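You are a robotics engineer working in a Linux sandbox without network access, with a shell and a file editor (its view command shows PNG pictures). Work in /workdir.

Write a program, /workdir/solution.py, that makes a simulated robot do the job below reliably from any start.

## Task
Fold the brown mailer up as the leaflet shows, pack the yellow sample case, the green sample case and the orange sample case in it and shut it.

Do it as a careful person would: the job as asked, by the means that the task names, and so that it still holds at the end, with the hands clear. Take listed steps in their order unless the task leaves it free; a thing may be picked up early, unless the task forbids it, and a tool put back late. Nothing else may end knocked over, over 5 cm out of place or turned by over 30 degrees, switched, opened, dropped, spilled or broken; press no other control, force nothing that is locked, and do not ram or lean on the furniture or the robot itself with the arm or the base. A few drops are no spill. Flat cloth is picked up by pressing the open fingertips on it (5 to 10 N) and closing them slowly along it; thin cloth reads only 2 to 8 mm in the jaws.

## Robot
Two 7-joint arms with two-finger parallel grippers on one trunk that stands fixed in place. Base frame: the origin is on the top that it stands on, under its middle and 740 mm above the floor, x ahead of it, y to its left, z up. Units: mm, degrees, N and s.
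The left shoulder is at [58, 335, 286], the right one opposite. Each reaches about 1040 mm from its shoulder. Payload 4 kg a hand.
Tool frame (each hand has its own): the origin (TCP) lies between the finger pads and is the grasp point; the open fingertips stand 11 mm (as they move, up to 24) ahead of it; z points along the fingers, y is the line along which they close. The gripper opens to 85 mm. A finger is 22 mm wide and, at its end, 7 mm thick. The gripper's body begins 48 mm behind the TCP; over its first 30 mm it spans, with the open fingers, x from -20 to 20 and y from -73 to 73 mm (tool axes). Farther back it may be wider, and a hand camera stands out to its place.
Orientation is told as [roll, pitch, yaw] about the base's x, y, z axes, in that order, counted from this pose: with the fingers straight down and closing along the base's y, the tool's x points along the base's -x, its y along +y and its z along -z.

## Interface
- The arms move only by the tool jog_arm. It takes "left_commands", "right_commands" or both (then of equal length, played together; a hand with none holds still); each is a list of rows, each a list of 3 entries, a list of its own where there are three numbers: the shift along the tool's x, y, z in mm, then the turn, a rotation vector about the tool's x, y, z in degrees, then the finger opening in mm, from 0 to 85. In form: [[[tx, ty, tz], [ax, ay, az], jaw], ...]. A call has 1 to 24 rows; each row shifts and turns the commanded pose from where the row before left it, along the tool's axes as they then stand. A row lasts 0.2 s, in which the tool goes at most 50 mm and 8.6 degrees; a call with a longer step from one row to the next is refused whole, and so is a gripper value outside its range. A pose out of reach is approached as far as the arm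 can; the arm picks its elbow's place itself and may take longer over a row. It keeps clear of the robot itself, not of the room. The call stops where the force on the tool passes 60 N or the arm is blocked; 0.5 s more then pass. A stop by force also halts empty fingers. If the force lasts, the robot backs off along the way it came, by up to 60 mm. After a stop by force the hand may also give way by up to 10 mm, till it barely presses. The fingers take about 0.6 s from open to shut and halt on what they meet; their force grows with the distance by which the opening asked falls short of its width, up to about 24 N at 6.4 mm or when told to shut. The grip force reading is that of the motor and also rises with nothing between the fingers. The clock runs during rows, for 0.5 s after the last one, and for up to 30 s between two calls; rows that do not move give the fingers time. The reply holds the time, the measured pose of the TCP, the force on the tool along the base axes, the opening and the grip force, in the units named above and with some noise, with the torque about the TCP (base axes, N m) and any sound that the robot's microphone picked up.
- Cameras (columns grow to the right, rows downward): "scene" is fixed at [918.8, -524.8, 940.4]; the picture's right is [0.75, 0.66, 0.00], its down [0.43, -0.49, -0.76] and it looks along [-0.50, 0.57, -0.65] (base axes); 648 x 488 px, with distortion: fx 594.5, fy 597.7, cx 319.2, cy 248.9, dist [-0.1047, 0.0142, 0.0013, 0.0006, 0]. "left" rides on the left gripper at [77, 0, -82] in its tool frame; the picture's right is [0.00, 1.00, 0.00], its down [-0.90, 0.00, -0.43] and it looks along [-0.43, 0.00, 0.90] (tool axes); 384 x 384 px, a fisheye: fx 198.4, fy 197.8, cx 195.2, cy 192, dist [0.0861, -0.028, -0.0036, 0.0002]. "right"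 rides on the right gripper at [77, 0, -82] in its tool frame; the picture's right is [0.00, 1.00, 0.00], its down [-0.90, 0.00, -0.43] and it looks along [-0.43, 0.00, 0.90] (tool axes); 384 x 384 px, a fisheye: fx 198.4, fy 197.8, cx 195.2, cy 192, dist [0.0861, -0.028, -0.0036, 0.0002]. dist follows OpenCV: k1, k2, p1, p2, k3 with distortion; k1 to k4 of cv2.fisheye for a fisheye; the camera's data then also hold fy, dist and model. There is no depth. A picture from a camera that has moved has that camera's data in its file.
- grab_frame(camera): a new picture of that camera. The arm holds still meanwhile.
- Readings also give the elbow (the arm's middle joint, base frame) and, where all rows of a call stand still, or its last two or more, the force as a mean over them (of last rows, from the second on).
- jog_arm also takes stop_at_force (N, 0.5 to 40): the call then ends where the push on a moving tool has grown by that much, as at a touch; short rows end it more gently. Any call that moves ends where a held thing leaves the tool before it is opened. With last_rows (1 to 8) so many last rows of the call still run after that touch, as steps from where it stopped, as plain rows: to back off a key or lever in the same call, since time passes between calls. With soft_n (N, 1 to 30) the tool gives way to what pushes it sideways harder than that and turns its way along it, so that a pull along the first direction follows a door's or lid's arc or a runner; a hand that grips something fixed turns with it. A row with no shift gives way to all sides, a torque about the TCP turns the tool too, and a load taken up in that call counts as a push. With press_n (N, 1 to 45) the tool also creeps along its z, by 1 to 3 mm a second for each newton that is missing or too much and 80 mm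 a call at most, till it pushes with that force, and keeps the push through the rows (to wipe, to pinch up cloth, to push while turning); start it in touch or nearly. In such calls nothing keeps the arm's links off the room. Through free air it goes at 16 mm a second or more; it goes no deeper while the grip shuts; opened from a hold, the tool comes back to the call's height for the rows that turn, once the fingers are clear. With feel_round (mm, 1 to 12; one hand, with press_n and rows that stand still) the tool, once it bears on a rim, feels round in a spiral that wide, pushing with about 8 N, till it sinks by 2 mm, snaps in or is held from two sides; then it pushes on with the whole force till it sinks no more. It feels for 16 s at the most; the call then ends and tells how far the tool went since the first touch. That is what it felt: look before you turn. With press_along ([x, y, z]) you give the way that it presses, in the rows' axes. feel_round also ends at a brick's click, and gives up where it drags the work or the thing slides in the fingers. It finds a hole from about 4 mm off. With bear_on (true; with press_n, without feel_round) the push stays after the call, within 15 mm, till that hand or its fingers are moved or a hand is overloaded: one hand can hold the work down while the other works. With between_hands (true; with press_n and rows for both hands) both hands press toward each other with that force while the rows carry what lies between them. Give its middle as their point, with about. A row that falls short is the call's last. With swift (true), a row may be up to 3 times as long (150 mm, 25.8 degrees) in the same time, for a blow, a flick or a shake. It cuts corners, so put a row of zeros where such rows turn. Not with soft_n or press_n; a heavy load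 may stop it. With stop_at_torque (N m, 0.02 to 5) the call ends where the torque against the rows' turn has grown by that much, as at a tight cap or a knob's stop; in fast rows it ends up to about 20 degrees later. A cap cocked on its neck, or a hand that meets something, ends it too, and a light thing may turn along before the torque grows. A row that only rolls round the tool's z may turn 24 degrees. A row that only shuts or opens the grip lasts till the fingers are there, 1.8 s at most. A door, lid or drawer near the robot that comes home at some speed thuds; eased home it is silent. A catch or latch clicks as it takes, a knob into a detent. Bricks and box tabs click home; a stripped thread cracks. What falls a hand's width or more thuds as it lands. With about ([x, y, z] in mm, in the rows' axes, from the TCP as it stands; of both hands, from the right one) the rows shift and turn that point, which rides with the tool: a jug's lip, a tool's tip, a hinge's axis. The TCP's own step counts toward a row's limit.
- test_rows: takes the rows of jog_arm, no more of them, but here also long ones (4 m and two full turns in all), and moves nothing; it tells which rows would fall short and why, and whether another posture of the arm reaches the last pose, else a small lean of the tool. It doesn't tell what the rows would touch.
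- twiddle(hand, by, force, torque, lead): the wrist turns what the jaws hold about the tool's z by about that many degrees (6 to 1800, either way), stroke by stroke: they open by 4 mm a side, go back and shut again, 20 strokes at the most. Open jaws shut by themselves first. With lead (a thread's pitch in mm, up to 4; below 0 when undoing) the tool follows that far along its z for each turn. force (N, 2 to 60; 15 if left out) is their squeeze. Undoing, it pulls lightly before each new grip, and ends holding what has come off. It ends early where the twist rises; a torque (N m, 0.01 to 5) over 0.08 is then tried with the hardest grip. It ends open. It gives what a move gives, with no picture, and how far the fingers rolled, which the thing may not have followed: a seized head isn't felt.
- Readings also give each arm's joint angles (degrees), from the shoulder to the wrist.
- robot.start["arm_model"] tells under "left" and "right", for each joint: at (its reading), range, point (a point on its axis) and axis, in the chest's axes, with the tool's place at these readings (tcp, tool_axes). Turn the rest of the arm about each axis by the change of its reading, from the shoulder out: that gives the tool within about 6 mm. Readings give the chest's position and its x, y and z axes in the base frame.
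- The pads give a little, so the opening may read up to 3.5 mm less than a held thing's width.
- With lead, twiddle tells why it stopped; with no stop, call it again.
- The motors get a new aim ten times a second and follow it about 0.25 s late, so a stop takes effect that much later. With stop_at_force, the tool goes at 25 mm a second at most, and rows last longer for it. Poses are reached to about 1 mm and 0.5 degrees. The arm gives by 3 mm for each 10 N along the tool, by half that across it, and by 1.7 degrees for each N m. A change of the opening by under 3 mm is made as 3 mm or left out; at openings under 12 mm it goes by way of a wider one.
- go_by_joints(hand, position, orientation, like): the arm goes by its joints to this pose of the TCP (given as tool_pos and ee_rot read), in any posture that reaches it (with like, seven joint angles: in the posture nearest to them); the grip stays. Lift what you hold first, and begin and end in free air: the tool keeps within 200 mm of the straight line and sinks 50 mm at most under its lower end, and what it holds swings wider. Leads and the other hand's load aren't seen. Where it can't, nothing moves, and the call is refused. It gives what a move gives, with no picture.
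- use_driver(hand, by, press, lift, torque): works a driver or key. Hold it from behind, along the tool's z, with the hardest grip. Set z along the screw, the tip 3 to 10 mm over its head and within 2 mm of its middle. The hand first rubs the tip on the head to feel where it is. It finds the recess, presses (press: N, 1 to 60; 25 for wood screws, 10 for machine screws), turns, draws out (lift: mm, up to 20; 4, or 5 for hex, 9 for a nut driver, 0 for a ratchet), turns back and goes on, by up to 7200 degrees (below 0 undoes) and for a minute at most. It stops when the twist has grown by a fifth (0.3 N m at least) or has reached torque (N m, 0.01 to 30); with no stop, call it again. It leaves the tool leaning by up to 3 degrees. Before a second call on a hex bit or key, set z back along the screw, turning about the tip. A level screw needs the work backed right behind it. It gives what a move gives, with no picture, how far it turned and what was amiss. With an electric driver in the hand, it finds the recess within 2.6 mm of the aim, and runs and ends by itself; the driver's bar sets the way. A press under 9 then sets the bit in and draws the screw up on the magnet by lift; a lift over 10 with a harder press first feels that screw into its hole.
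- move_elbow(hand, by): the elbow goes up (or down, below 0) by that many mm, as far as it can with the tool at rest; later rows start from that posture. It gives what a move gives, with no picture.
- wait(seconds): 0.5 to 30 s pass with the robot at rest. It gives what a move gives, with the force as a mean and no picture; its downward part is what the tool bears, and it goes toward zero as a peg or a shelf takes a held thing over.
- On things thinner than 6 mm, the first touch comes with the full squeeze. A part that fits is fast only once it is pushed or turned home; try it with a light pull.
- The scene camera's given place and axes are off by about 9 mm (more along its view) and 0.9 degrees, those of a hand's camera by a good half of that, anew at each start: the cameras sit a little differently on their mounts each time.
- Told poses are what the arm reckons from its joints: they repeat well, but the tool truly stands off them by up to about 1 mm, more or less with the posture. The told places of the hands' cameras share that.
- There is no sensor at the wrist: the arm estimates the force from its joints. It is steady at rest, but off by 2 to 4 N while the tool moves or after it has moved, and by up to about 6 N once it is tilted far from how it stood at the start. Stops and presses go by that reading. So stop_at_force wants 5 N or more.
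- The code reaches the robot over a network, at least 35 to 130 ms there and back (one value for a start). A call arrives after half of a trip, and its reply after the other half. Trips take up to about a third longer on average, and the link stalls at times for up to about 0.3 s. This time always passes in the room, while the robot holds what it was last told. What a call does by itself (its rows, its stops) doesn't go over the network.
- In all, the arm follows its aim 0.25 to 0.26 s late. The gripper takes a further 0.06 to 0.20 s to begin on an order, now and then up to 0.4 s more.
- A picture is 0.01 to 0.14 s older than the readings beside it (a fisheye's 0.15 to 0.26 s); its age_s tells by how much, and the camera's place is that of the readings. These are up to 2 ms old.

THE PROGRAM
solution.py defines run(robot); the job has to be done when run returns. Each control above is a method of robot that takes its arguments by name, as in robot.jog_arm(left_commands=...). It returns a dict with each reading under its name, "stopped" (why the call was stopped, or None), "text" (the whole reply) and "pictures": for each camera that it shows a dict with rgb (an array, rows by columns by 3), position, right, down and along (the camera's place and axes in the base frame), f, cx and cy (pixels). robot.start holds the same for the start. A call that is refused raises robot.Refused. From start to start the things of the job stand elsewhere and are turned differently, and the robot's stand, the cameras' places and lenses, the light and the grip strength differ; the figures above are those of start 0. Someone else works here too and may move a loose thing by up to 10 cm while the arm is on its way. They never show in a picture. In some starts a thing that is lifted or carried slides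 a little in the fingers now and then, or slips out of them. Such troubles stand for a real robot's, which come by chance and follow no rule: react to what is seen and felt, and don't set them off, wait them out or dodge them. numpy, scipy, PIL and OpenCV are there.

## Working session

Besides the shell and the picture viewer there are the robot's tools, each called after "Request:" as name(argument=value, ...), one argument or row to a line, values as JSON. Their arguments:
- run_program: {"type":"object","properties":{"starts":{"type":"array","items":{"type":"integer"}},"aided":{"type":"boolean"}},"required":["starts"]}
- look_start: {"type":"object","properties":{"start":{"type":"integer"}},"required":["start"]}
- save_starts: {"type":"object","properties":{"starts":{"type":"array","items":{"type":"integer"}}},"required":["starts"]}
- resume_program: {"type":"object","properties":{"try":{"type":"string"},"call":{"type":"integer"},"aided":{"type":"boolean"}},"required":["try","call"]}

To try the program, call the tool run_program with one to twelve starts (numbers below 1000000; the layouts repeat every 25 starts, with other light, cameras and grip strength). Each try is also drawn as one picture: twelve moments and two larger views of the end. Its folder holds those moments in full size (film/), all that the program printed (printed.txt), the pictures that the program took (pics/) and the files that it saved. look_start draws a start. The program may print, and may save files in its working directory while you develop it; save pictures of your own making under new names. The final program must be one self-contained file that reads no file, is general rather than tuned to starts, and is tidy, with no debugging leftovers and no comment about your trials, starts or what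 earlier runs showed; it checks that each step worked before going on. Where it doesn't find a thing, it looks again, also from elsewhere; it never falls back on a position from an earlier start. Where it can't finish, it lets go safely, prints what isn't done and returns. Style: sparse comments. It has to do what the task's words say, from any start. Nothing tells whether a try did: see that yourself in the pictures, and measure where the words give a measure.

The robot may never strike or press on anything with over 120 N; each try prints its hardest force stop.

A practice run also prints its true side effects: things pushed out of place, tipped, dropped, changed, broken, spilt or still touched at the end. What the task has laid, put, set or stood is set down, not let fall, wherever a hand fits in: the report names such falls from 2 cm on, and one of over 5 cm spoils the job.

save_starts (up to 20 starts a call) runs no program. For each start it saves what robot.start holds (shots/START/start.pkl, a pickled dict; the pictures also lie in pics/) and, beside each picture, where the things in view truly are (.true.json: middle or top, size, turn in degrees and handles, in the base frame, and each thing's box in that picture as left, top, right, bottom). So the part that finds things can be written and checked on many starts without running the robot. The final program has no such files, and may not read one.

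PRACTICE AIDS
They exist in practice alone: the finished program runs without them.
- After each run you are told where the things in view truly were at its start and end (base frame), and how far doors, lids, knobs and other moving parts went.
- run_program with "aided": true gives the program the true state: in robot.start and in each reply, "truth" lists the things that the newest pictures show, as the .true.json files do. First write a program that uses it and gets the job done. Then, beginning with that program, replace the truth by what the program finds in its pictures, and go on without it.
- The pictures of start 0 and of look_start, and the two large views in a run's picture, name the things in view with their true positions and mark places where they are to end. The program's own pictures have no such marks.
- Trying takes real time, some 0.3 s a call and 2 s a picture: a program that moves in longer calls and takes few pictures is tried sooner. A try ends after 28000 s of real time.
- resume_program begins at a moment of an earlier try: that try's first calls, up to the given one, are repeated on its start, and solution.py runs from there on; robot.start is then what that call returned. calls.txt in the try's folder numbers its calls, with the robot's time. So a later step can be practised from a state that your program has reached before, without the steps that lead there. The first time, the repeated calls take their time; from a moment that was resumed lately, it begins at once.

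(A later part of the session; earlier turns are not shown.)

```bash
cd /workdir && cat src/4_job.py | sed -n 1,420p
```

```text
# ---------------------------------------------------------------- the job

def pair(name, angle):
    return {(name, s): angle for s in HANDS}


def side_angles(s):
    return {("outer", s): 90, ("top", s): 82, ("inner", s): 97}


def is_locked(angles):
    return angles.get(("outer", RIGHT), 0) > 45


def case_pose(hand, frame, grasp, z=0, slack=16):
    """The hand over a case that lies in this frame; it leans toward a quarter of the case."""
    quarter, lean, yaw = grasp
    jaw = min(85, (76 if quarter % 180 else 46) + slack)
    pose = in_base(frame + [0, 0, quarter], at(3 - 0.3 * lean, 0, z + 4 + 11 * sind(lean), yaw, (lean, 0), jaw))
    outward = atand(*wrist(hand, pose)[1::-1])
    pose[3] = hand * 180 + outward + wrap(pose[3] - 180 - outward)
    return pose


def fits_mailer(grasp):
    return grasp[0] % 180 == 0 and grasp[1] <= 30 and grasp[2] == 180


GRASPS = sorted(((quarter, lean, yaw) for quarter in (0, 180, 90, 270) for lean in range(10, 46, 5) for yaw in (180, 0)),
                key=lambda g: g[1] + 25 * (not fits_mailer(g)) + 5 * (g[0] % 180 > 0) + 20 * (g[2] == 0))


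class Job:
    def __init__(self, robot):
        self.robot, self.arms = robot, Arms(robot)
        self.mounts = {hand: np.zeros(6) for hand in HANDS}
        self.mailer = Body(mailer_panels(), 3, [1, 2])
        self.cases = {}
        self.holder = self.work = self.bare = self.clutter = None

    # ------------------------------------------------------------ looking

    def view(self, hand):
        name = HANDS[hand]
        picture = self.robot.grab_frame(camera=name)["pictures"][name]
        return View(picture, self.mounts[hand], self.arms.aim[hand], self.arms.aim[-hand])

    def views_from(self, ways):
        self.arms.move(ways, dwell=2)
        return [self.view(hand) for hand in ways]

    def look_round(self, attempt=0):
        self.arms.frame = BASE
        views = []
        for x, y, yaw in ((320, 170, 180), (190, 200, 270)):
            views += self.views_from({hand: [at(x, 85 + hand * (y + 60 * attempt), 260, hand * yaw, (0, 0), 0)]
                                      for hand in HANDS})
        return views

    def look_down(self, f, z):
        """Both hands look at the flat blank, from farther ahead where that is too near a shoulder."""
        frame = self.arms.frame = self.mailer.frame
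        ways = {}
        for hand in HANDS:
            poses = [at(f + 15 * k, hand * 120, z + 5 * k, hand * 180, (10, 0), 0) for k in range(12)]
            pose = next((pose for pose in poses if in_reach(hand, in_base(frame, pose))), poses[-1])
            ways[hand] = [at(z=max(pose[2], self.arms.now(hand)[2])), pose]
        return self.views_from(ways)

    def inspect(self, expected=None, limits=None, hands=HANDS):
        """Finds the mailer and its loose panels again; tells whether the named creases are within limits."""
        arms, mailer = self.arms, self.mailer
        angles = {**mailer.angles, **(expected or {})}
        hinges = [] if is_locked(angles) else ["front", "back"]
        hinges += ["lid"] * (angles.get("back", 0) > 45) + ["flap"] * ("flap" in angles)
        hinges += [name for name in limits or {} if name not in hinges]
        start = mailer.frame
        for attempt in range(3):
            arms.frame = start
            views = self.views_from({hand: [at(40, hand * 200, 200, lean=(5, hand * 20)),
                                            at(-50 + 30 * attempt, hand * 200, 230 + 20 * attempt,
                                               hand * 180, (0, hand * 20), 0)]
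                                     for hand in hands if hand != self.holder})
            mailer.frame, mailer.angles = start, dict(angles)
            overlay(mailer, views, hinges)
            if fit(mailer, views, hinges) > 0.6:
                arms.frame = mailer.frame
                return all(low <= mailer.angles[name] <= high for name, (low, high) in (limits or {}).items())
        mailer.frame, mailer.angles = start, angles
        raise Failed("the mailer does not look as it should")

    def look_in(self, hand):
        """Where the cases lie in the mailer, as f and r."""
        box = self.arms.frame = self.mailer.frame
        view, = self.views_from({hand: [at(z=110), at(0, 0, 130, hand * 180, (12, 0), 0)]})
        found = {colour: find_band(colour, view, box, 20) for colour in CASES}
        return {colour: spot for colour, spot in found.items() if spot is not None}

    def search_case(self, colour, views=None):
        for attempt in range(3):
            views = views or self.look_round(attempt)
            frame = find_case(colour, views, Grid(-100, 480, -460, 600, 4))
            if frame is not None:
                self.cases[colour] = frame
                return
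            views = None
        raise Failed(f"the {colour} case is not to be seen")

    def survey(self):
        arms, mailer = self.arms, self.mailer
        arms.move({hand: [at(430, 90 + hand * 240, 300, jaw=0)] for hand in HANDS})
        for hand in HANDS:
            arms.swing(hand, at(400, 90 + hand * 220, 280, hand * 180, (0, 0), 0))
        for attempt in range(3):
            views = self.look_round(attempt)
            if not find_blank(mailer, views):
                continue
            if abs(mailer.frame[2]) > 60:
                raise Failed("the blank's front does not face a table edge that the arms can work at")
            if fit(mailer, views + self.look_down(40, 150), mounts=list(self.mounts.values())) < 0.65:
                continue
            edge, score = find_table_edge(views, mailer.frame, range(-45, 45), range(40, 330, 3), range(-400, 400, 8))
            if score > 0.2:
                break
        else:
            raise Failed("the blank or the table's edge is not to be seen")
        self.work = np.array([*place(edge, [-72, place(inverse(edge), [330, 90])[1]]), edge[2]])
        for colour in CASES:
            self.search_case(colour, views)
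        self.map_table(views, edge)
        return True

    def map_table(self, views, front):
        """Marks the cells of the table that are bare, and those on which other things stand."""
        sides = [find_table_edge(views, self.work, [90 * s], range(150, 620, 3), s * np.arange(-60, 150, 3)) for s in HANDS]
        enough = max(0.2, 0.6 * max(score for _, score in sides))
        table = TABLE.mosaic(views, lambda tint: np.ones(tint.shape[:2]), 0) > 0.5
        for edge in [front] + [edge for edge, score in sides if score > enough]:
            table &= place(inverse(edge), TABLE.xy)[..., 0] < -5
        known = self.mailer.cover(TABLE.project, TABLE.shape)
        for frame in self.cases.values():
            known |= self.footprint(frame)
        odd = TABLE.mosaic(views, lambda tint: np.hypot(tint[..., 0], tint[..., 1]) > 0.16, 0) > 0.3
        odd &= table & (cv2.dilate(known, np.ones((9, 9), np.uint8)) == 0)
        self.clutter = cv2.morphologyEx(odd.astype(np.uint8), cv2.MORPH_OPEN, np.ones((2, 2), np.uint8)) > 0
        self.bare = table & ~self.clutter

    # ------------------------------------------------------------ cases

    @staticmethod
    def footprint(frame):
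        return (np.abs(place(inverse(frame), TABLE.xy)) < [40, 25]).all(-1).astype(np.uint8)

    def heights(self, colour):
        """How high all but this case stands on each cell, with some room around it."""
        heights = self.clutter * 42.0
        for other, frame in self.cases.items():
            if other != colour:
                heights[self.footprint(frame) > 0] = 22
        for x, y, radius, top in ((58, 335, 46, 400), (58, -335, 46, 400), (0, 0, 25, 900), (0, 0, 58, 110)):
            heights = np.maximum(heights, top * (np.linalg.norm(TABLE.xy - [x, y], axis=-1) < radius))
        heights[TABLE.xy[..., 0] < -75] = 900
        points = self.mailer.points()
        points = points[points[:, 2] > 12]
        col, row = np.round(TABLE.project(points)).astype(int).T
        np.maximum.at(heights, (row.clip(0, TABLE.shape[0] - 1), col.clip(0, TABLE.shape[1] - 1)), points[:, 2] + 8)
        return cv2.dilate(heights, cv2.getStructuringElement(cv2.MORPH_ELLIPSE, (5, 5)))

    @staticmethod
    def has_room(heights, pose):
        points = np.vstack(gripper_parts(pose))
        return (points[:, 2] > TABLE.read(heights, points)).all()

    def can_work(self, heights, hand, pose):
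        twist = pose[3] - hand * 180 - atand(*wrist(hand, pose)[1::-1])
        return (abs(twist) < 150 and in_reach(hand, pose) and in_reach(hand, raised(pose, 270))
                and self.has_room(heights, pose))

    def can_grasp(self, heights, hand, frame, grasp):
        return self.can_work(heights, hand, case_pose(hand, frame, grasp))

    def approach(self, hand, pose):
        """Brings the hand high over this pose, and the other out of its way; False if it can't go on down."""
        arms = self.arms
        arms.frame = BASE
        arms.go(-hand, at(z=280), at(380, 90 - hand * 240, 280))
        arms.go(hand, at(z=max(280, arms.now(hand)[2])))
        try:
            arms.swing(hand, raised(pose, 270))
        except self.robot.Refused:
            return False
        return arms.can_go(hand, raised(pose, 100), pose)

    def look_at(self, colour, hand, pose):
        """Finds the case from above this pose; tells whether it lies where it was thought to."""
        x, y, turn = before = self.cases[colour]
        seen = find_case(colour, self.views_from({hand: [raised(pose, 100)]}), Grid(x - 170, x + 170, y - 170, y + 170, 2))
        if seen is None:
            self.lose(hand, colour)
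            return False
        self.cases[colour] = np.array([*seen[:2], turn + wrap(2 * (seen[2] - turn)) / 2])
        return np.abs(self.cases[colour] - before).max() < 12

    def pick(self, colour):
        """Lifts the case a little; gives the hand and the grasp."""
        barred = []
        for _ in range(10):
            frame, heights = self.cases[colour], self.heights(colour)
            if self.in_mailer(frame):
                raise Failed(f"the {colour} case fell into the mailer")
            hand = LEFT if frame[1] > self.work[1] - 20 else RIGHT
            grasp = next((g for g in GRASPS if g not in barred and self.can_grasp(heights, hand, frame, g)), None)
            if grasp is None:
                self.draw_out(colour, hand)
                barred = []
            elif not self.approach(hand, case_pose(hand, frame, grasp)):
                barred.append(grasp)
            elif self.look_at(colour, hand, case_pose(hand, frame, grasp)):
                if self.close_on(hand, self.cases[colour], grasp):
                    return hand, grasp
                self.lose(hand, colour)
        raise Failed(f"the {colour} case could not be picked up")

    def draw_out(self, colour, hand):
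        """Draws a case that can't be grasped toward the open table, with a fingertip on its top."""
        arms, start, heights = self.arms, self.cases[colour], self.heights(colour)
        for way, lean, toward in product((20, 0, 45, -20, 70), range(10, 46, 5), (20, 0, 40, -20, 60, -40)):
            shift = np.array([*rot2(-hand * way) @ [70, 0], 0])
            first, last = (in_base([*spot[:2], -hand * toward], raised(pressing(-8, 0, hand * 180, (lean, 0), 0, 3), 14))
                           for spot in (start, start + shift))
            free = (self.bare & (heights == 0))[self.footprint(start + shift) > 0].all()
            if free and self.can_work(heights, hand, first) and self.can_work(heights, hand, last) and self.approach(hand, first):
                if self.look_at(colour, hand, first):
                    arms.go(hand, raised(first, 12))
                    arms.go(hand, first, step=3, dwell=1)
                    arms.go(hand, last, step=7, dwell=1)
                    arms.go(hand, raised(last, 20), step=10)
                    self.cases[colour] = start + shift
                    self.look_at(colour, hand, last)
                return
        raise Failed(f"there is no room to take the {colour} case")

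    def close_on(self, hand, frame, grasp):
        arms = self.arms
        arms.go(hand, case_pose(hand, frame, grasp, 24))
        if not arms.go(hand, case_pose(hand, frame, grasp), step=5, touch=12):
            return False
        arms.go(hand, case_pose(hand, frame, grasp, 0, -10), dwell=3)
        return self.holds(hand, grasp) and self.carry(hand, grasp, case_pose(hand, frame, grasp, 40, -10))

    def holds(self, hand, grasp):
        return abs(self.arms.gap(hand) - (76 if grasp[0] % 180 else 46)) < 5

    def lose(self, hand, colour):
        self.arms.go(hand, at(jaw=max(self.arms.now(hand)[6], 58)), dwell=2)
        self.arms.go(hand, at(z=280))
        self.straighten(hand)
        self.search_case(colour)

    def straighten(self, *hands):
        arms = self.arms
        arms.frame = self.work
        for hand in hands:
            arms.go(hand, at(z=280, jaw=0))
            arms.swing(hand, at(20, hand * 220, 280, hand * 180, (0, 0), 0))
        arms.frame = self.mailer.frame

    def in_mailer(self, frame):
        return self.mailer.angles.get("front", 0) > 45 and (np.abs(place(inverse(self.mailer.frame), frame[:2])) < [54, 92]).all()

    def route(self, heights, hand, goal, rises=(0,)):
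        """A way to this pose that keeps in reach and over all else, if need be by bowing round the shoulder."""
        here = self.arms.aim[hand]
        outward = atand(*((here + goal)[:2] / 2 - SHOULDERS[hand][:2])[::-1])
        for rise, bow in product(rises, (0, 50, 100)):
            way = [here + (goal - here) * t + np.r_[rot2(outward) @ [bow * sind(180 * t), 0], rise, 0, 0, 0, 0]
                   for t in np.linspace(0, 1, 10)]
            if all(in_reach(hand, pose) and self.has_room(heights, pose) for pose in way[1:]):
                return way + [goal]
        return None

    def carry(self, hand, grasp, *way):
        self.arms.go(hand, *way, step=25, turn=6)
        return self.holds(hand, grasp)

    def set_down(self, hand, frame, grasp, floor=0):
        arms = self.arms
        arms.go(hand, case_pose(hand, frame, grasp, floor - 0.5, -10), step=5, touch=12)
        if not self.holds(hand, grasp):
            return False
        arms.go(hand, at(jaw=case_pose(hand, frame, grasp, 0, 5)[6]), dwell=2)
        arms.go(hand, raised(arms.now(hand), 30), step=10)
        return True

    def set_aside(self, colour, hand, grasp, zone, for_packing):
        """Puts the held case on the nearest free spot outside the zone."""
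        arms, start, heights = self.arms, self.cases[colour], self.heights(colour)
        room = cv2.distanceTransform((self.bare & (heights == 0) & (zone == 0)).astype(np.uint8), cv2.DIST_L2, 5)
        distance = np.linalg.norm(TABLE.xy - start[:2], axis=-1)
        free = (room * TABLE.cell > 35) & (distance < 300) & (hand * (TABLE.xy[..., 1] - self.work[1]) > 0)
        free[1::2] = free[:, 1::2] = False
        spots = TABLE.xy[free][np.argsort((distance - 0.5 * TABLE.xy[..., 0])[free])]
        again = [(quarter, lean, 180) for quarter in (0, 180) for lean in (10, 15)] if for_packing else [grasp]
        for spot, turn in product(spots, sorted(range(-90, 91, 15), key=abs)):
            frame = np.array([*spot, start[2] + turn])
            over = case_pose(hand, frame, grasp, 40, -10)
            way = (TABLE.read(room, place(frame, rectangle(-38, 38, -23, 23))).min() * TABLE.cell > 14
                   and self.can_grasp(heights, hand, frame, grasp)
                   and any(self.can_grasp(heights, hand, frame, other) for other in again)
                   and self.route(heights, hand, over))
            if way and arms.can_go(hand, *way, raised(over, -40)):
                if self.carry(hand, grasp, *way) and self.set_down(hand, frame, grasp):
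                    self.cases[colour] = frame
                    arms.go(hand, at(z=280))
                else:
                    self.lose(hand, colour)
                return
        self.set_down(hand, start, grasp)
        raise Failed(f"there is no free spot for the {colour} case")

    def work_zone(self):
        """Where the blank passes on its way to the table's edge, and where the hands will work."""
        start = self.mailer.frame
        f, r = np.moveaxis(place(inverse(self.work), TABLE.xy), -1, 0)
        zone = (np.hypot(f + 54, np.maximum(np.abs(r) - 142, 0)) < 70).astype(np.uint8)
        for t in np.linspace(0, 1, 12):
            self.mailer.frame = start + (self.work - start) * t
            zone |= self.mailer.cover(TABLE.project, TABLE.shape)
        self.mailer.frame = start
        return cv2.dilate(zone, np.ones((5, 5), np.uint8))

    def clear_table(self):
        zone = self.work_zone()
        for _ in range(7):
            colour = next((c for c, frame in self.cases.items() if (self.footprint(frame) & zone).any()), None)
            if colour is None:
                return True
            hand, grasp = self.pick(colour)
            self.set_aside(colour, hand, grasp, zone, False)
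            self.straighten(hand)
        raise Failed("a case stays in the way")

    def pack(self, colour):
        """Lays the case in the middle; the first two are then pushed to the sides."""
        if self.holder:
            self.let_go()
        slot = (LEFT, RIGHT, 0)[list(CASES).index(colour)]
        for _ in range(6):
            if self.in_mailer(self.cases[colour]):
                hand = slot or LEFT
            else:
                hand, grasp = self.pick(colour)
                if not fits_mailer(grasp):
                    zone = cv2.dilate(self.mailer.cover(TABLE.project, TABLE.shape), np.ones((21, 21), np.uint8))
                    self.set_aside(colour, hand, grasp, zone, True)
                    continue
                self.lay_in(colour, hand, grasp, slot)
            done = self.stow(colour, hand, slot)
            self.arms.go(hand, at(z=110), at(30, hand * 200, 180))
            self.straighten(hand)
            if done:
                return True
            self.search_case(colour)
        return False

    def lay_in(self, colour, hand, grasp, slot):
        arms, box = self.arms, self.mailer.frame
        self.inspect(hands=[-hand])
        if (np.abs(self.mailer.frame - box) < [7, 7, 3]).all():
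            self.mailer.frame = box
        arms.frame, box, heights = BASE, self.mailer.frame, self.heights(colour)
        goal = np.array([*place(box, [-6, 16 * slot]), box[2] - grasp[0]])
        over = case_pose(hand, goal, grasp, 80, -10)
        beside = in_base(box, in_base(inverse(box), over) + [10, hand * 210, 0, 0, 0, 0, 0])
        way = self.route(heights, hand, beside, (0, 40, 80, 120, 160))
        if not way:
            raise Failed(f"there is no way to the mailer for the {colour} case")
        if self.carry(hand, grasp, *way, over):
            # The case may have slid along the fingers.
            band = find_band(colour, *self.views_from({hand: [over]}), goal, 97)
            if band is not None:
                goal[:2] = place(goal, [-np.clip(band[0], -20, 20), 0])
            if self.carry(hand, grasp, case_pose(hand, goal, grasp, 80, -10), case_pose(hand, goal, grasp, 40, -10)):
                self.set_down(hand, goal, grasp, 3)

    def stow(self, colour, hand, slot):
        """Pushes the case to its side of the mailer; False if it is not in there."""
        arms = self.arms
        for _ in range(3):
            spot = self.look_in(hand).get(colour)
            if spot is None:
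                return False
            f, r = spot
            self.cases[colour] = np.array([*place(arms.frame, spot), arms.frame[2]])
            if r * slot > 52 or not slot:
                return True
            arms.go(hand, at(f, np.clip(r - slot * 37, -40, 40), 90), at(z=35))
            arms.go(hand, at(z=10), step=5, touch=10)
            arms.go(hand, at(r=slot * 23), step=5, dwell=1)
            arms.go(hand, at(r=slot * 18))
        return False

    def close_up(self):
        """Draws the outer cases inward by their tops, so that the lid's wings pass outside them."""
        arms = self.arms
        spots = self.look_in(LEFT)
        for _ in range(3):
            if len(spots) < len(CASES) or max(abs(r) for _, r in spots.values()) < 52:
                break
            pose = partial(pressing, np.mean([f for f, _ in spots.values()]) - 8, 0, 180, (16, 0))
            arms.go(LEFT, raised(pose(85, 0), 80), raised(pose(85, 0), 27))
            arms.go(LEFT, *[raised(pose(jaw, 3), 17) for jaw in np.linspace(85, 57, 8)], step=3, dwell=1)
            spots = self.look_in(LEFT)
        arms.go(LEFT, at(30, 200, 180))
        self.inspect()
        return len(spots) == len(CASES) and all(f < 9 and abs(r) < 58 for f, r in spots.values())

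    # ------------------------------------------------------------ folding
```

```bash
cd /workdir && cat src/4_job.py | sed -n 420,700p
```

```text
    def press(self, hand, *pose):
        pose = pressing(*pose)
        self.arms.go(hand, at(pose[0], pose[1], 50, pose[3], pose[4:6], pose[6]), raised(pose, 12))
        self.arms.go(hand, pose, step=4, dwell=2)

    def find_flat(self):
        for attempt in range(3):
            views = self.look_down(-30, 150 + 50 * attempt)
            overlay(self.mailer, views, [])
            if fit(self.mailer, views) > 0.6:
                self.arms.frame = self.mailer.frame
                return
        raise Failed("the blank is not to be seen")

    def drag_to_edge(self):
        arms = self.arms
        for _ in range(8):
            self.find_flat()
            start = self.mailer.frame
            error = self.work - start
            way = np.linalg.norm(error[:2])
            if way < 4 and abs(error[2]) < 1.5:
                return True
            end = start + error * min(1.12 + 4 / (way + 1.7 * abs(error[2])), 130 / (way + 1.7 * abs(error[2])))
            for f, lean in ((0, 10), (30, 10), (30, 20), (50, 25), (70, 25), (80, 35)):
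                poses = {hand: pressing(f, hand * 120, hand * 180, (lean, 0), 0, 6) for hand in HANDS}
                if all(in_reach(hand, in_base(start, pose)) for hand, pose in poses.items()):
                    break
            arms.move({hand: [raised(pose, 60), raised(pose, 14)] for hand, pose in poses.items()})
            arms.move({hand: [pose] for hand, pose in poses.items()}, step=5, dwell=2)
            arms.frame = end
            arms.move({hand: [pose] for hand, pose in poses.items()}, step=7, dwell=1)
            arms.move({hand: [raised(pose, 25)] for hand, pose in poses.items()})
            self.mailer.frame = start + (end - start) / 1.12
        raise Failed("the blank does not slide to the table's edge")

    def is_off(self, f, r, turn):
        return (np.abs(self.work - self.mailer.frame) > [f, r, turn]).any()

    def loosen_back(self):
        """Swings the floor up about the back crease, which then keeps the lid off the table."""
        arms = self.arms
        if self.is_off(12, 40, 5):
            self.drag_to_edge()
        arms.go(LEFT, at(160, 130, 80))
        self.press(RIGHT, -88, 0, -90, (-15, 0), 0, 8)
        arms.go(LEFT, at(165, 35, 30, 180, (45, 0), 0), at(150, 35, -28), under_floor(-3))
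        arms.go(LEFT, *arc(under_floor, -3, 30), *arc(under_floor, 30, 82), step=15, dwell=20)
        arms.go(LEFT, *arc(under_floor, 82, 30), step=15)
        arms.go(LEFT, at(135), at(z=180, lean=(25, 0)), at(20, 35, 180, lean=(15, 0)))
        arms.go(RIGHT, at(z=30), at(-90, -150, 200, lean=(0, 0)))
        arms.go(LEFT, *arc(lambda a: at(-54 + 150 * cosd(a), 35, 8 + 150 * sind(a)), 62, 0), step=10)
        arms.go(LEFT, at(z=60))
        return self.inspect({"back": 38}, {"back": (22, 55)})

    def fold_front(self):
        arms = self.arms
        if self.is_off(15, 40, 6):
            self.drag_to_edge()
        arms.move({LEFT: [at(160, 130, 60)], RIGHT: [at(-20, -30, 160, -90, (0, 0))]})
        self.press(RIGHT, -12, 0, -90, (-20, 0), 0, 8)
        arms.go(LEFT, at(165, 35, 30, 180, (45, 0), 0), at(150, 35, -28), under_front(-6))
        arms.go(LEFT, *arc(under_front, -6, 60), *arc(under_front, 60, 148), step=10, dwell=22)
        arms.go(LEFT, *arc(under_front, 148, 70), at(130, 35, 70), step=10)
        arms.move({LEFT: [at(z=120)], RIGHT: [at(z=160)]})
        return self.inspect({"front": 85}, {"front": (65, 110)})

    def fold_back(self):
        arms, start = self.arms, self.mailer.angles["back"] - 5
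        self.straighten(*HANDS)
        arms.go(RIGHT, at(80, -180, 120, -270, (0, -28), 70))
        self.press(RIGHT, 0, -180, -270, (0, -28), 70, 5)
        first = behind_wing(start)
        arms.go(LEFT, at(60, 0, 200, 90, (0, 0)), at(-150, -112, 200), at(first[0] - 8, -112, 170, lean=(-10, 0)),
                at(z=first[2]))
        arms.go(LEFT, *arc(behind_wing, start, 110, 5), *arc(behind_wing, 110, 140, 5), step=15)
        arms.go(LEFT, behind_back(138, 110), behind_back(138, 75), behind_back(140, 50), step=10)
        arms.go(LEFT, *arc(behind_back, 140, 167, 4), dwell=22)
        arms.go(LEFT, *arc(behind_back, 167, 135, 5), behind_back(130, 120), step=10)
        arms.go(LEFT, *arc(behind_wing, 125, 75, 5), step=15)
        arms.go(LEFT, at(z=270), at(20, 150, 270, 180, (0, 0)))
        arms.go(RIGHT, at(z=100))
        return self.inspect({"back": 92, "front": 66, **pair("back ear", -33)}, {"back": (72, 110), "front": (50, 110)})

    def hold(self, hand, r=35):
        """Pinches the front wall, which squares the mailer to the hand, and slides it back to its place."""
        arms = self.arms
        if self.holder == hand:
            return
        if self.holder:
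            self.let_go()
        for _ in range(3):
            pose = on_front(hand, r, 90 if is_locked(self.mailer.angles) else 76, 44)
            arms.go(hand, at(60, hand * 150, 170), pose + [17, 0, 70, 0, 0, 0, 0], pose)
            arms.go(hand, at(jaw=0), dwell=3)
            arms.go(hand, on_front(hand, r, 90, 0), turn=4, dwell=1)
            self.holder = hand
            if 1.5 < arms.gap(hand) < 7:
                break
            self.let_go()
        else:
            raise Failed("the front wall could not be held")
        self.mailer.angles["front"] = 90
        if self.is_off(10, 10, 3):
            arms.frame = self.mailer.frame = self.work
            arms.go(hand, on_front(hand, r, 90, 0), step=10, turn=2, dwell=1)
            self.inspect()

    def let_go(self, expected=None, limits=None):
        hand, self.holder = self.holder, None
        if not is_locked(self.mailer.angles):
            self.arms.go(hand, on_front(hand, 35, 84, 0))
        self.arms.go(hand, at(jaw=36), dwell=2)
        self.arms.go(hand, at(75, z=130))
        return self.inspect(expected, limits)

    def fold_ears(self, s):
        arms = self.arms
        self.hold(-s)
        pose = on_back_ear(s, 0) - [32, 0, 0, 0, 0, 0, 0]
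        arms.go(s, at(-20, s * 190, 130, pose[3], (20, s * 30), 0), at(pose[0], s * 190, 110),
                at(r=s * 140, z=70, lean=pose[4:6]), pose)
        for ear, start in ((on_back_ear, 0), (on_front_ear, -20)):
            path = partial(ear, s)
            if start:
                arms.go(s, raised(path(start), 50), path(start))
            arms.go(s, *arc(path, start, 60), *arc(path, 60, 165), step=10, dwell=22)
            arms.go(s, *arc(path, 165, 70), at(25 if start else -25, s * 135, 45), at(z=90), step=15)
        return self.inspect({("back ear", s): 92, ("front ear", s): 92, "back": 78},
                            {("back ear", s): (50, 140), ("front ear", s): (50, 140)})

    def square_back(self, s):
        """The inner wall only passes the back wall while that stands upright."""
        def push(a):
            f, z = under(54, 159, a, 10, 28, 7)
            return at(-f, s * 110, z, s * 270, (-10, 0), 0)

        arms, pose = self.arms, push(55)
        arms.go(s, at(-20, s * 220, 170, s * 270, (0, 0), 0), at(pose[0], s * 200, 170, lean=(-10, 0)), at(z=pose[2]), pose)
        arms.go(s, *arc(push, 55, 92, 5), step=15, dwell=10)
        arms.go(s, *arc(push, 92, 65, 5), at(r=s * 220), step=15)
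        return self.inspect({"back": 88}, {"back": (80, 98)})

    def fold_side(self, s):
        arms = self.arms
        self.hold(-s)
        pose = under_side(s, 25)
        arms.move({s: [at(0, s * 265, 110, s * 180, (10, s * 45), 0)], -s: [tilting(s, 12)]}, turn=4)
        arms.go(s, pose + [0, s * 35, -4, 0, 0, 0, 0], pose, step=20)
        arms.go(-s, tilting(s, 0), turn=3)
        arms.go(s, *arc(partial(under_side, s), 25, 85), step=15)
        arms.heard = ""
        arms.go(s, *arc(partial(over_side, s), 5, 90), *arc(partial(over_side, s), 90, 160), step=10)
        for _ in range(3):
            arms.go(s, at(0, s * 89, 9, jaw=20), at(0, s * 94.5, 9, jaw=0), step=3, dwell=5)
            arms.go(s, at(jaw=26), at(z=85))
            arms.go(s, at(0, s * 94, 76, lean=(10, 0), jaw=0), dwell=2)
            arms.go(s, at(z=61), step=3, dwell=2)
            arms.go(s, at(z=110))
            if "click" in arms.heard:
                return self.inspect({**side_angles(s), "back": 89}, {("outer", s): (75, 105)})
            arms.go(s, at(0, s * 85, 90, jaw=50), at(z=30))
        arms.go(s, at(z=110))
        return self.inspect(side_angles(s), {name: (75, 105) for name in side_angles(s)})

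    def fold_wing(self, s):
        arms, path = self.arms, partial(on_wing, s)
        self.hold(-s, 0)
        pose = path(0) - [16, 0, 0, 0, 0, 0, 0]
        arms.go(s, at(0, s * 190, 150, s * 270, (16, s * 35), 0), at(pose[0], s * 175, 120, lean=pose[4:6]), pose)
        arms.go(s, *arc(path, 0, 60), *arc(path, 60, 165), step=10, dwell=22)
        arms.go(s, *arc(path, 165, 75), at(0, s * 150, 115), step=15)
        return self.inspect({("wing", s): 91}, {("wing", s): (83, 115)})

    def fold_flap(self):
        self.hold(RIGHT, 0)
        arms, start = self.arms, self.mailer.angles.get("flap", 0)
        pose = on_flap(start, 44)
        arms.go(LEFT, at(-10, 190, 200, 180, (0, 30)), pose + [0, 70, 19, 0, 0, 0, 0], pose)
        arms.go(LEFT, at(jaw=0), dwell=3)
        arms.go(LEFT, *arc(on_flap, start, 96), dwell=3)
        arms.go(LEFT, *arc(on_flap, 96, 58), at(jaw=26), dwell=2)
        pose = on_flap(58, 26)
        arms.go(LEFT, at(*(pose[:3] - 70 * axes(pose)[:, 2])), at(0, 200, 220, 180, (0, 30)))
        return self.let_go({"flap": 50}, {"flap": (35, 90)})

    def tuck(self):
        """The right hand backs the mailer while the left leads the flap in."""
        arms, angles = self.arms, self.mailer.angles
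        if angles["lid"] > 66:
            return True
        if angles["lid"] > 25:
            way = arc(partial(on_lid, 48), 60, 164) + arc(on_lid, 50, 78, 2)
        else:
            way = arc(on_lid, -2, 64, 3) + arc(on_lid, 64, 78, 2)
        arms.go(RIGHT, at(20, -200, 240, lean=(0, 0), jaw=0))
        arms.swing(RIGHT, at(-110, -130, 200, 0, (-10, 0), 0))
        arms.go(RIGHT, at(-100, 0, 130, 0, (-30, 0), 60), at(-90, z=52))
        arms.go(RIGHT, at(-65), step=5)
        arms.go(LEFT, at(20, 150, 250, 270, (0, 10), 39), raised(way[0], 40))
        arms.go(LEFT, *way, step=8, turn=4)
        arms.go(LEFT, *arc(on_lid, 78, 90, 2), step=8, turn=4, touch=12, dwell=3)
        arms.go(LEFT, at(z=230), at(30, 200))
        arms.go(RIGHT, at(-100), at(z=130), at(-110, -130, 200, lean=(-10, 0)))
        self.straighten(RIGHT)
        return self.inspect({"lid": 80, "flap": 98}, {"lid": (66, 96)})

    def press_shut(self):
        arms = self.arms
        arms.go(LEFT, at(32, 0, 150, 180, (5, 0), 0), at(z=100))
        arms.go(LEFT, at(z=62), step=4, touch=12, dwell=8)
        down = arms.measured(LEFT)[2] < 69
        arms.go(LEFT, at(z=150))
        return self.inspect({"lid": 80}, {"lid": (84, 96)}) and down

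    # ------------------------------------------------------------ all of it

    def withdraw(self):
        """Sets down what a hand holds, opens it and draws it back."""
        arms, self.holder = self.arms, None
        arms.frame = BASE
        for hand in HANDS:
            with suppress(Failed, self.robot.Refused):
                if arms.gap(hand) > 40 and arms.gap(hand) > arms.aim[hand][6] + 6:
                    arms.go(hand, at(z=6), step=5, touch=8)
                arms.go(hand, at(jaw=min(85, arms.gap(hand) + 14)), dwell=2)
                pose = arms.now(hand)
                if pose[2] < 260:
                    back = pose[:3] - 40 * axes(pose)[:, 2]
                    arms.go(hand, at(*back), at(z=max(back[2], 150), lean=pose[4:6] * 0.7), at(z=280, lean=(0, 0)))

    def attempt(self, step):
        """Gives None once the step has worked, else what went wrong last."""
        trouble = None
        for _ in range(3):
            try:
                if trouble and self.work is not None:
                    self.straighten(*HANDS)
                    if self.mailer.angles or not self.is_off(12, 40, 5):
                        self.inspect()
                if step():
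                    return None
                trouble = "it did not come out right"
            except Exception as error:
                trouble = str(error)
            self.withdraw()
        return trouble

    def steps(self):
        yield "look the table over", self.survey
        yield "move cases out of the way", self.clear_table
        yield "slide the blank to the table's edge", self.drag_to_edge
        yield "loosen the back crease", self.loosen_back
        yield "fold the front wall", self.fold_front
        yield "fold the back wall", self.fold_back
        for s in (LEFT, RIGHT):
            yield f"fold the {HANDS[s]} ears", partial(self.fold_ears, s)
        yield "square the back wall", partial(self.square_back, RIGHT)
        for s in (RIGHT, LEFT):
            yield f"lock the {HANDS[s]} side wall", partial(self.fold_side, s)
        for colour in CASES:
            yield f"pack the {colour} case", partial(self.pack, colour)
        yield "close the cases up", self.close_up
        for s in (RIGHT, LEFT):
            yield f"fold the {HANDS[s]} wing", partial(self.fold_wing, s)
        yield "bend the flap", self.fold_flap
        yield "tuck the flap in", self.tuck
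        yield "press the lid shut", self.press_shut


def run(robot):
    job = Job(robot)
    steps = list(job.steps())
    for index, (name, step) in enumerate(steps):
        trouble = job.attempt(step)
        if trouble:
            print(f"Could not {name}: {trouble}. Not done:", "; ".join(name for name, _ in steps[index:]))
            return
    print("The mailer is folded, packed and shut.")
```

```bash
cd /workdir && cat src/1_base.py src/3_folds.py
```

```text
"""Folds the mailer, packs the three sample cases in it and shuts it.

A frame is [x, y, turn] on the table; in the mailer's, f points to its front and r to the left.
A pose is [f, r, z, yaw, lean_f, lean_r, jaw] of the fingertips; NaN keeps a value as it is.
"""
import math
from contextlib import suppress
from functools import partial
from itertools import product

import cv2
import numpy as np
from scipy.optimize import least_squares
from scipy.spatial.transform import Rotation

LEFT, RIGHT = 1, -1
HANDS = {LEFT: "left", RIGHT: "right"}
BASE = np.zeros(3)
DOWN = np.diag([-1.0, 1.0, -1.0])
SHOULDERS = {hand: np.array([58.0, 335.0 * hand, 286.0]) for hand in HANDS}


class Failed(Exception):
    pass


# ---------------------------------------------------------------- geometry

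def sind(a):
    return math.sin(math.radians(a))


def cosd(a):
    return math.cos(math.radians(a))


def atand(y, x):
    return math.degrees(math.atan2(y, x))


def wrap(a):
    return (a + 180) % 360 - 180


def rot2(a):
    return np.array([[cosd(a), -sind(a)], [sind(a), cosd(a)]])


def rot3(vector):
    return cv2.Rodrigues(np.radians(np.array(vector, float)))[0]


def place(frame, points):
    out = np.array(points, float)
    out[..., :2] = out[..., :2] @ rot2(frame[2]).T + frame[:2]
    return out


def inverse(frame):
    return np.array([*-rot2(-frame[2]) @ frame[:2], -frame[2]])


def at(f=None, r=None, z=None, yaw=None, lean=(None, None), jaw=None):
    return np.array([f, r, z, yaw, *lean, jaw], float)


def in_base(frame, pose):
    return at(*place(frame, pose[:3]), pose[3] + frame[2], rot2(frame[2]) @ pose[4:6], pose[6])


def axes(pose):
    return rot3([-pose[5], pose[4], 0]) @ rot3([0, 0, pose[3]]) @ DOWN


def tip_length(jaw):
    return math.sqrt(57.5 ** 2 - (jaw / 2 - 5.7) ** 2) - 33.2


def tcp(pose):
    return pose[:3] - axes(pose)[:, 2] * tip_length(pose[6])


def pose_from(tip, tool, like):
    up = -tool[:, 2]
    level = max(math.hypot(*up[:2]), 1e-9)
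    lean = up[:2] / level * atand(level, up[2])
    upright = rot3([lean[1], -lean[0], 0]) @ tool @ DOWN
    return at(*tip, like[3] + wrap(atand(upright[1, 0], upright[0, 0]) - like[3]), lean, like[6])


def wrist(hand, pose):
    """From the shoulder to the wrist."""
    return tcp(pose) - axes(pose)[:, 2] * 309.5 - SHOULDERS[hand]


def in_reach(hand, pose):
    """Whether elbow and wrist keep off their stops, with the elbow up."""
    arm = wrist(hand, pose)
    length = np.linalg.norm(arm)
    if not 262 < length < 715:
        return False
    dip = math.degrees(math.acos((314 ** 2 + length ** 2 - 421 ** 2) / (2 * 314 * length)))
    forearm = rot3(np.array([-arm[1], arm[0], 0]) * dip / math.hypot(*arm[:2])) @ arm / length
    return forearm @ axes(pose)[:, 2] > cosd(110)


def gripper_parts(pose):
    """Points that fill the fingers, the knuckles, the body, the camera and the wrist."""
    gap, wide = pose[6] / 2, 63 + pose[6] * 0.15
    boxes = [(-11, 11, s * gap, s * (gap + 12), 0, 38) for s in (1, -1)]
    boxes += [(-17, 17, s * max(gap - 12, 0), s * min(gap + 40, wide), 40, 70) for s in (1, -1)]
    boxes += [(-22, 22, -wide, wide, 70, 100), (-57, 45, -42, 42, 110, 150),
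              (45, 100, -22, 22, 108, 142), (-42, 42, -42, 42, 150, 380)]
    tool, parts = axes(pose) * [1, 1, -1], []
    for box in boxes:
        spans = [np.linspace(a, b, 2 + int(abs(b - a) / 24)) for a, b in zip(box[::2], box[1::2])]
        parts.append(np.stack(np.meshgrid(*spans), -1).reshape(-1, 3) @ tool.T + pose[:3])
    return parts


# ---------------------------------------------------------------- motion

class Arms:
    def __init__(self, robot):
        self.robot, self.reply = robot, robot.start
        self.frame, self.heard = BASE, ""
        self.aim = {hand: at(0, 0, 0, 0, (0, 0), min(85, self.gap(hand))) for hand in HANDS}
        self.aim = {hand: self.measured(hand) for hand in HANDS}

    def call(self, control, **arguments):
        self.reply = getattr(self.robot, control)(**arguments)
        self.heard += str(self.reply.get("heard") or "")
        return self.reply

    def gap(self, hand):
        return self.reply[HANDS[hand] + "_finger_gap"]

    def measured(self, hand):
        name, aim = HANDS[hand], self.aim[hand]
        tool = Rotation.from_euler("xyz", self.reply[name + "_ee_rot"], degrees=True).as_matrix() @ DOWN
        return pose_from(self.reply[name + "_tool_pos"] + tool[:, 2] * tip_length(aim[6]), tool, aim)

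    def now(self, hand):
        return in_base(inverse(self.frame), self.aim[hand])

    @staticmethod
    def rows(poses):
        return [[(axes(a).T @ (tcp(b) - tcp(a))).tolist(),
                 Rotation.from_matrix(axes(a).T @ axes(b)).as_rotvec(degrees=True).tolist(), float(b[6])]
                for a, b in zip(poses, poses[1:])]

    def path(self, ways, step, turn):
        here = {hand: self.now(hand) for hand in ways}
        path = []
        for i in range(max(map(len, ways.values()))):
            shift = {hand: np.nan_to_num(way[i] - here[hand]) if i < len(way) else np.zeros(7)
                     for hand, way in ways.items()}
            count = max(max(math.hypot(*d[:3]) / step, (abs(d[3]) + math.hypot(*d[4:6])) / turn) for d in shift.values())
            count = max(1, math.ceil(count - 1e-6))
            path += [{hand: here[hand] + shift[hand] * k / count for hand in ways} for k in range(1, count + 1)]
            here = {hand: here[hand] + shift[hand] for hand in ways}
        return path

    def move(self, ways, step=33, turn=8.5, dwell=0, touch=None):
        """Moves the hands through their lists of poses; False if a touch cut that short."""
        path = self.path(ways, step, turn)
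        path += path[-1:] * dwell
        options = {"stop_at_force": touch} if touch else {}
        setbacks = 0
        while path:
            part = [{hand: in_base(self.frame, poses[hand]) for hand in ways} for poses in path[:24]]
            rows = {HANDS[hand] + "_commands": self.rows([self.aim[hand]] + [p[hand] for p in part]) for hand in ways}
            stopped = self.call("jog_arm", **rows, **options)["stopped"]
            self.aim.update(part[-1])
            reached = {hand: self.measured(hand) for hand in ways}
            misses = [max(np.linalg.norm((reached[hand] - p[hand])[:6]) for hand in ways) for p in part]
            if not stopped and "out of reach" not in self.reply["text"] and misses[-1] < 25:
                path = path[24:]
                continue
            # The robot now counts its rows from where it stands.
            done = int(np.argmin(misses))
            self.aim.update({hand: np.r_[reached[hand][:6], part[done][hand][6]] for hand in ways})
            if stopped and "held thing" not in stopped:
                if touch:
                    return False
                raise Failed(stopped)
            setbacks += 1
            if setbacks > 8 or misses[done] > 45:
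                raise Failed("an arm fell short of its aim")
            rest = [poses for poses in path[done:] if stopped or poses is not path[done]]
            path = self.path({hand: [poses[hand] for poses in rest] for hand in ways}, step, turn)
        return True

    def go(self, hand, *way, **options):
        return self.move({hand: way}, **options)

    def can_go(self, hand, *way):
        poses = [self.aim[hand]] + [in_base(self.frame, pose) for pose in way]
        reply = self.robot.test_rows(**{HANDS[hand] + "_commands": self.rows(poses)})
        return "every row is in reach" in reply["text"]

    def swing(self, hand, pose):
        """Goes by the joints, into the plain posture with the elbow up."""
        pose = in_base(self.frame, pose)
        x, y, _ = wrist(hand, pose)
        first = -hand * atand(y, x)
        self.call("go_by_joints", hand=HANDS[hand], position=tcp(pose).tolist(),
                  orientation=Rotation.from_matrix(axes(pose) @ DOWN).as_euler("xyz", degrees=True).tolist(),
                  like=[first, 20, 0, 90, 0, 70, 180 - first - hand * pose[3]])
        self.aim[hand] = pose
        if self.reply["stopped"]:
            self.aim[hand] = self.measured(hand)
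            raise Failed(self.reply["stopped"])


# ---------------------------------------------------------------- finger paths, by a crease's angle

def arc(pose, start, end, every=8):
    return [pose(a) for a in np.linspace(start, end, max(2, int(abs(end - start) / every) + 1))]


def against(point, normal, yaw, lean):
    """The shut fingers against the face of a panel that passes through the point."""
    normal = np.array(normal, float)
    x, y, z = normal @ axes(at(0, 0, 0, yaw, lean, 0))
    depth = max(11 * abs(x) + thick * abs(y) + up * z for thick, up in ((6.5, 0), (10, 14), (13, 26)))
    return at(*(point + normal * (depth + 1.5)), yaw, lean, 0)


def under(crease, length, angle, lean, overlap, half):
    """Distance and height of a leaning fingertip that carries the free edge of a panel."""
    slope = max(angle, 90 - lean)
    return (crease + length * cosd(angle) + 1.5 * sind(angle) - overlap * cosd(slope) + half * cosd(lean),
            1.5 + length * sind(angle) - 1.5 * cosd(angle) - overlap * sind(slope) - half * sind(lean))


def pressing(f, r, yaw, lean, jaw, depth):
    x, y, _ = np.abs(axes(at(0, 0, 0, yaw, lean, jaw))[2])
    return at(f, r, 3 + 11 * x + (jaw / 2 + 5) * y - depth, yaw, lean, jaw)


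def raised(pose, by):
    return pose + [0, 0, by, 0, 0, 0, 0]


def under_floor(a):
    f, z = under(-54, 171.8, a, 45, 15, 11)
    return at(f, 35, z)


def under_front(a):
    lean = np.interp(a, [45, 100], [45, 28])
    f, z = under(54, 63.8, a, lean, 14, 11)
    return at(f, 35, z, lean=(lean, 0))


def behind_wing(a):
    lean = np.interp(a, [100, 120], [10, 0])
    f, z = under(54, 159, a, lean, 28, 7)
    return at(-f, np.interp(a, [122, 140], [-110, -75]), z, lean=(-lean, 0))


def behind_back(a, up=48):
    return against((-54 - up * cosd(a), -72, 1.5 + up * sind(a)), (-sind(a), 0, -cosd(a)), 90, (0, 0))


def on_front(hand, r, a, jaw):
    return at(54 + 40 * cosd(a), hand * r, 1.5 + 38.5 * sind(a), hand * 270, (90 - a, hand * 30), jaw)


def on_back_ear(s, a):
    lean = np.interp(a, [0, 60, 120], [21, 22, 18]), s * np.interp(a, [20, 60, 140], [46, 42, 5])
    z, back = np.interp(a, [60, 150], [32, 38]), np.interp(a, [0, 160], [84, 72])
    return against((-54 - z * cosd(back) + 31 * sind(a), s * (95 + 31 * cosd(a)), z), (-cosd(a), s * sind(a), 0),
                   s * np.interp(a, [50, 120], [270, 180]), lean)


def on_front_ear(s, a):
    return against((54 - 30 * sind(a), s * (95 + 30 * cosd(a)), 40), (cosd(a), s * sind(a), 0), s * 180, (5, s * 10))


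def tilting(s, a):
    """The hold on the front wall that tips the mailer so that side s comes off the table."""
    r, z = rot2(a) @ [63, 40]
    return at(54, s * (r - 98), z, lean=(0, -s * (30 + a)))


def under_side(s, a):
    r, z = under(98, 131, a, 45, 14, 6.5)
    return at(0, s * r, z, s * 180, (10, s * 45), 0)


def over_side(s, a):
    """One finger rolls the inner wall in while the other keeps the outer wall up."""
    top = min(a * 0.8, 97)
    lean = np.interp(a, [0, 45, 90, 140], [45, 18, 12, 0])
    normal, across = np.array([cosd(a), sind(a)]), np.array([cosd(lean), -sind(lean)])
    pad = np.array([98 - 6.5 * sind(top), 65 + 6.5 * cosd(top)]) + 1.5 * normal
    pad += np.interp(a, [20, 70, 115, 160], [48, 34, 34, 58]) * np.array([-normal[1], normal[0]])
    pad += across * 6.5 * np.clip(0.5 + 2 * normal @ across, 0, 1)
    jaw = min(np.interp(a, [15, 50], [0, 60]), (np.interp(a, [90, 130], [109, 100]) - pad[0]) / across[0])
    r, z = pad + across * jaw / 2
    return at(0, s * r, z, s * 180, (10, s * lean), jaw)


def on_wing(s, a):
    lean = np.interp(a, [0, 60, 150], [16, 22, 26]), s * np.interp(a, [20, 70, 120, 160], [54, 44, 30, 10])
    point = -54 + 38 * sind(a) + np.interp(a, [0, 90, 170], [4, 0, -4]), s * (87 + 38 * cosd(a)), 106
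    return against(point, (-cosd(a), s * sind(a), 0), s * np.interp(a, [60, 140], [270, 180]), lean)


def on_flap(a, jaw=0):
    upright, crease, turn = at(-54, 61, 211, 90, (0, 75), jaw), np.array([-54, 0, 169.5]), rot3([0, a, 0])
    return pose_from(turn @ (upright[:3] - crease) + crease, turn @ axes(upright), upright)


def on_lid(a, slope=None):
    """The rear finger leads the lid down; the front one bends the flap in behind the front wall."""
    crease = np.array([-54 + np.interp(a, [25, 50, 70, 86], [0, -5, -5, -2]), 64.5])
    lid = np.array([sind(a), cosd(a)])
    lean = np.interp(a, [15, 50, 64, 72, 78, 84], [0, 22, 32, 18, 11, 0])
    jaw = np.interp(a, [78, 82], [39, 55])
    half_jaw = np.array([cosd(lean), -sind(lean)]) * jaw / 2
    if a <= 78:
        slope = slope or np.interp(a, [-2, 5, 25, 40, 50, 58, 64, 78], [46, 73, 107, 145, 169, 175, 177, 180])
        flap = np.array([sind(slope), cosd(slope)])
        down = np.interp(a, [0, 40, 64, 72, 78], [32, 35, 35, 22, 13])
        f, z = crease + 105 * lid + down * flap + 1.5 * np.array([-flap[1], flap[0]]) - half_jaw
    else:
        f, z = crease + 67 * lid + 1.5 * np.array([-lid[1], lid[0]]) + half_jaw
    return at(f, 0, z, 270, (lean, 0), jaw)
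```

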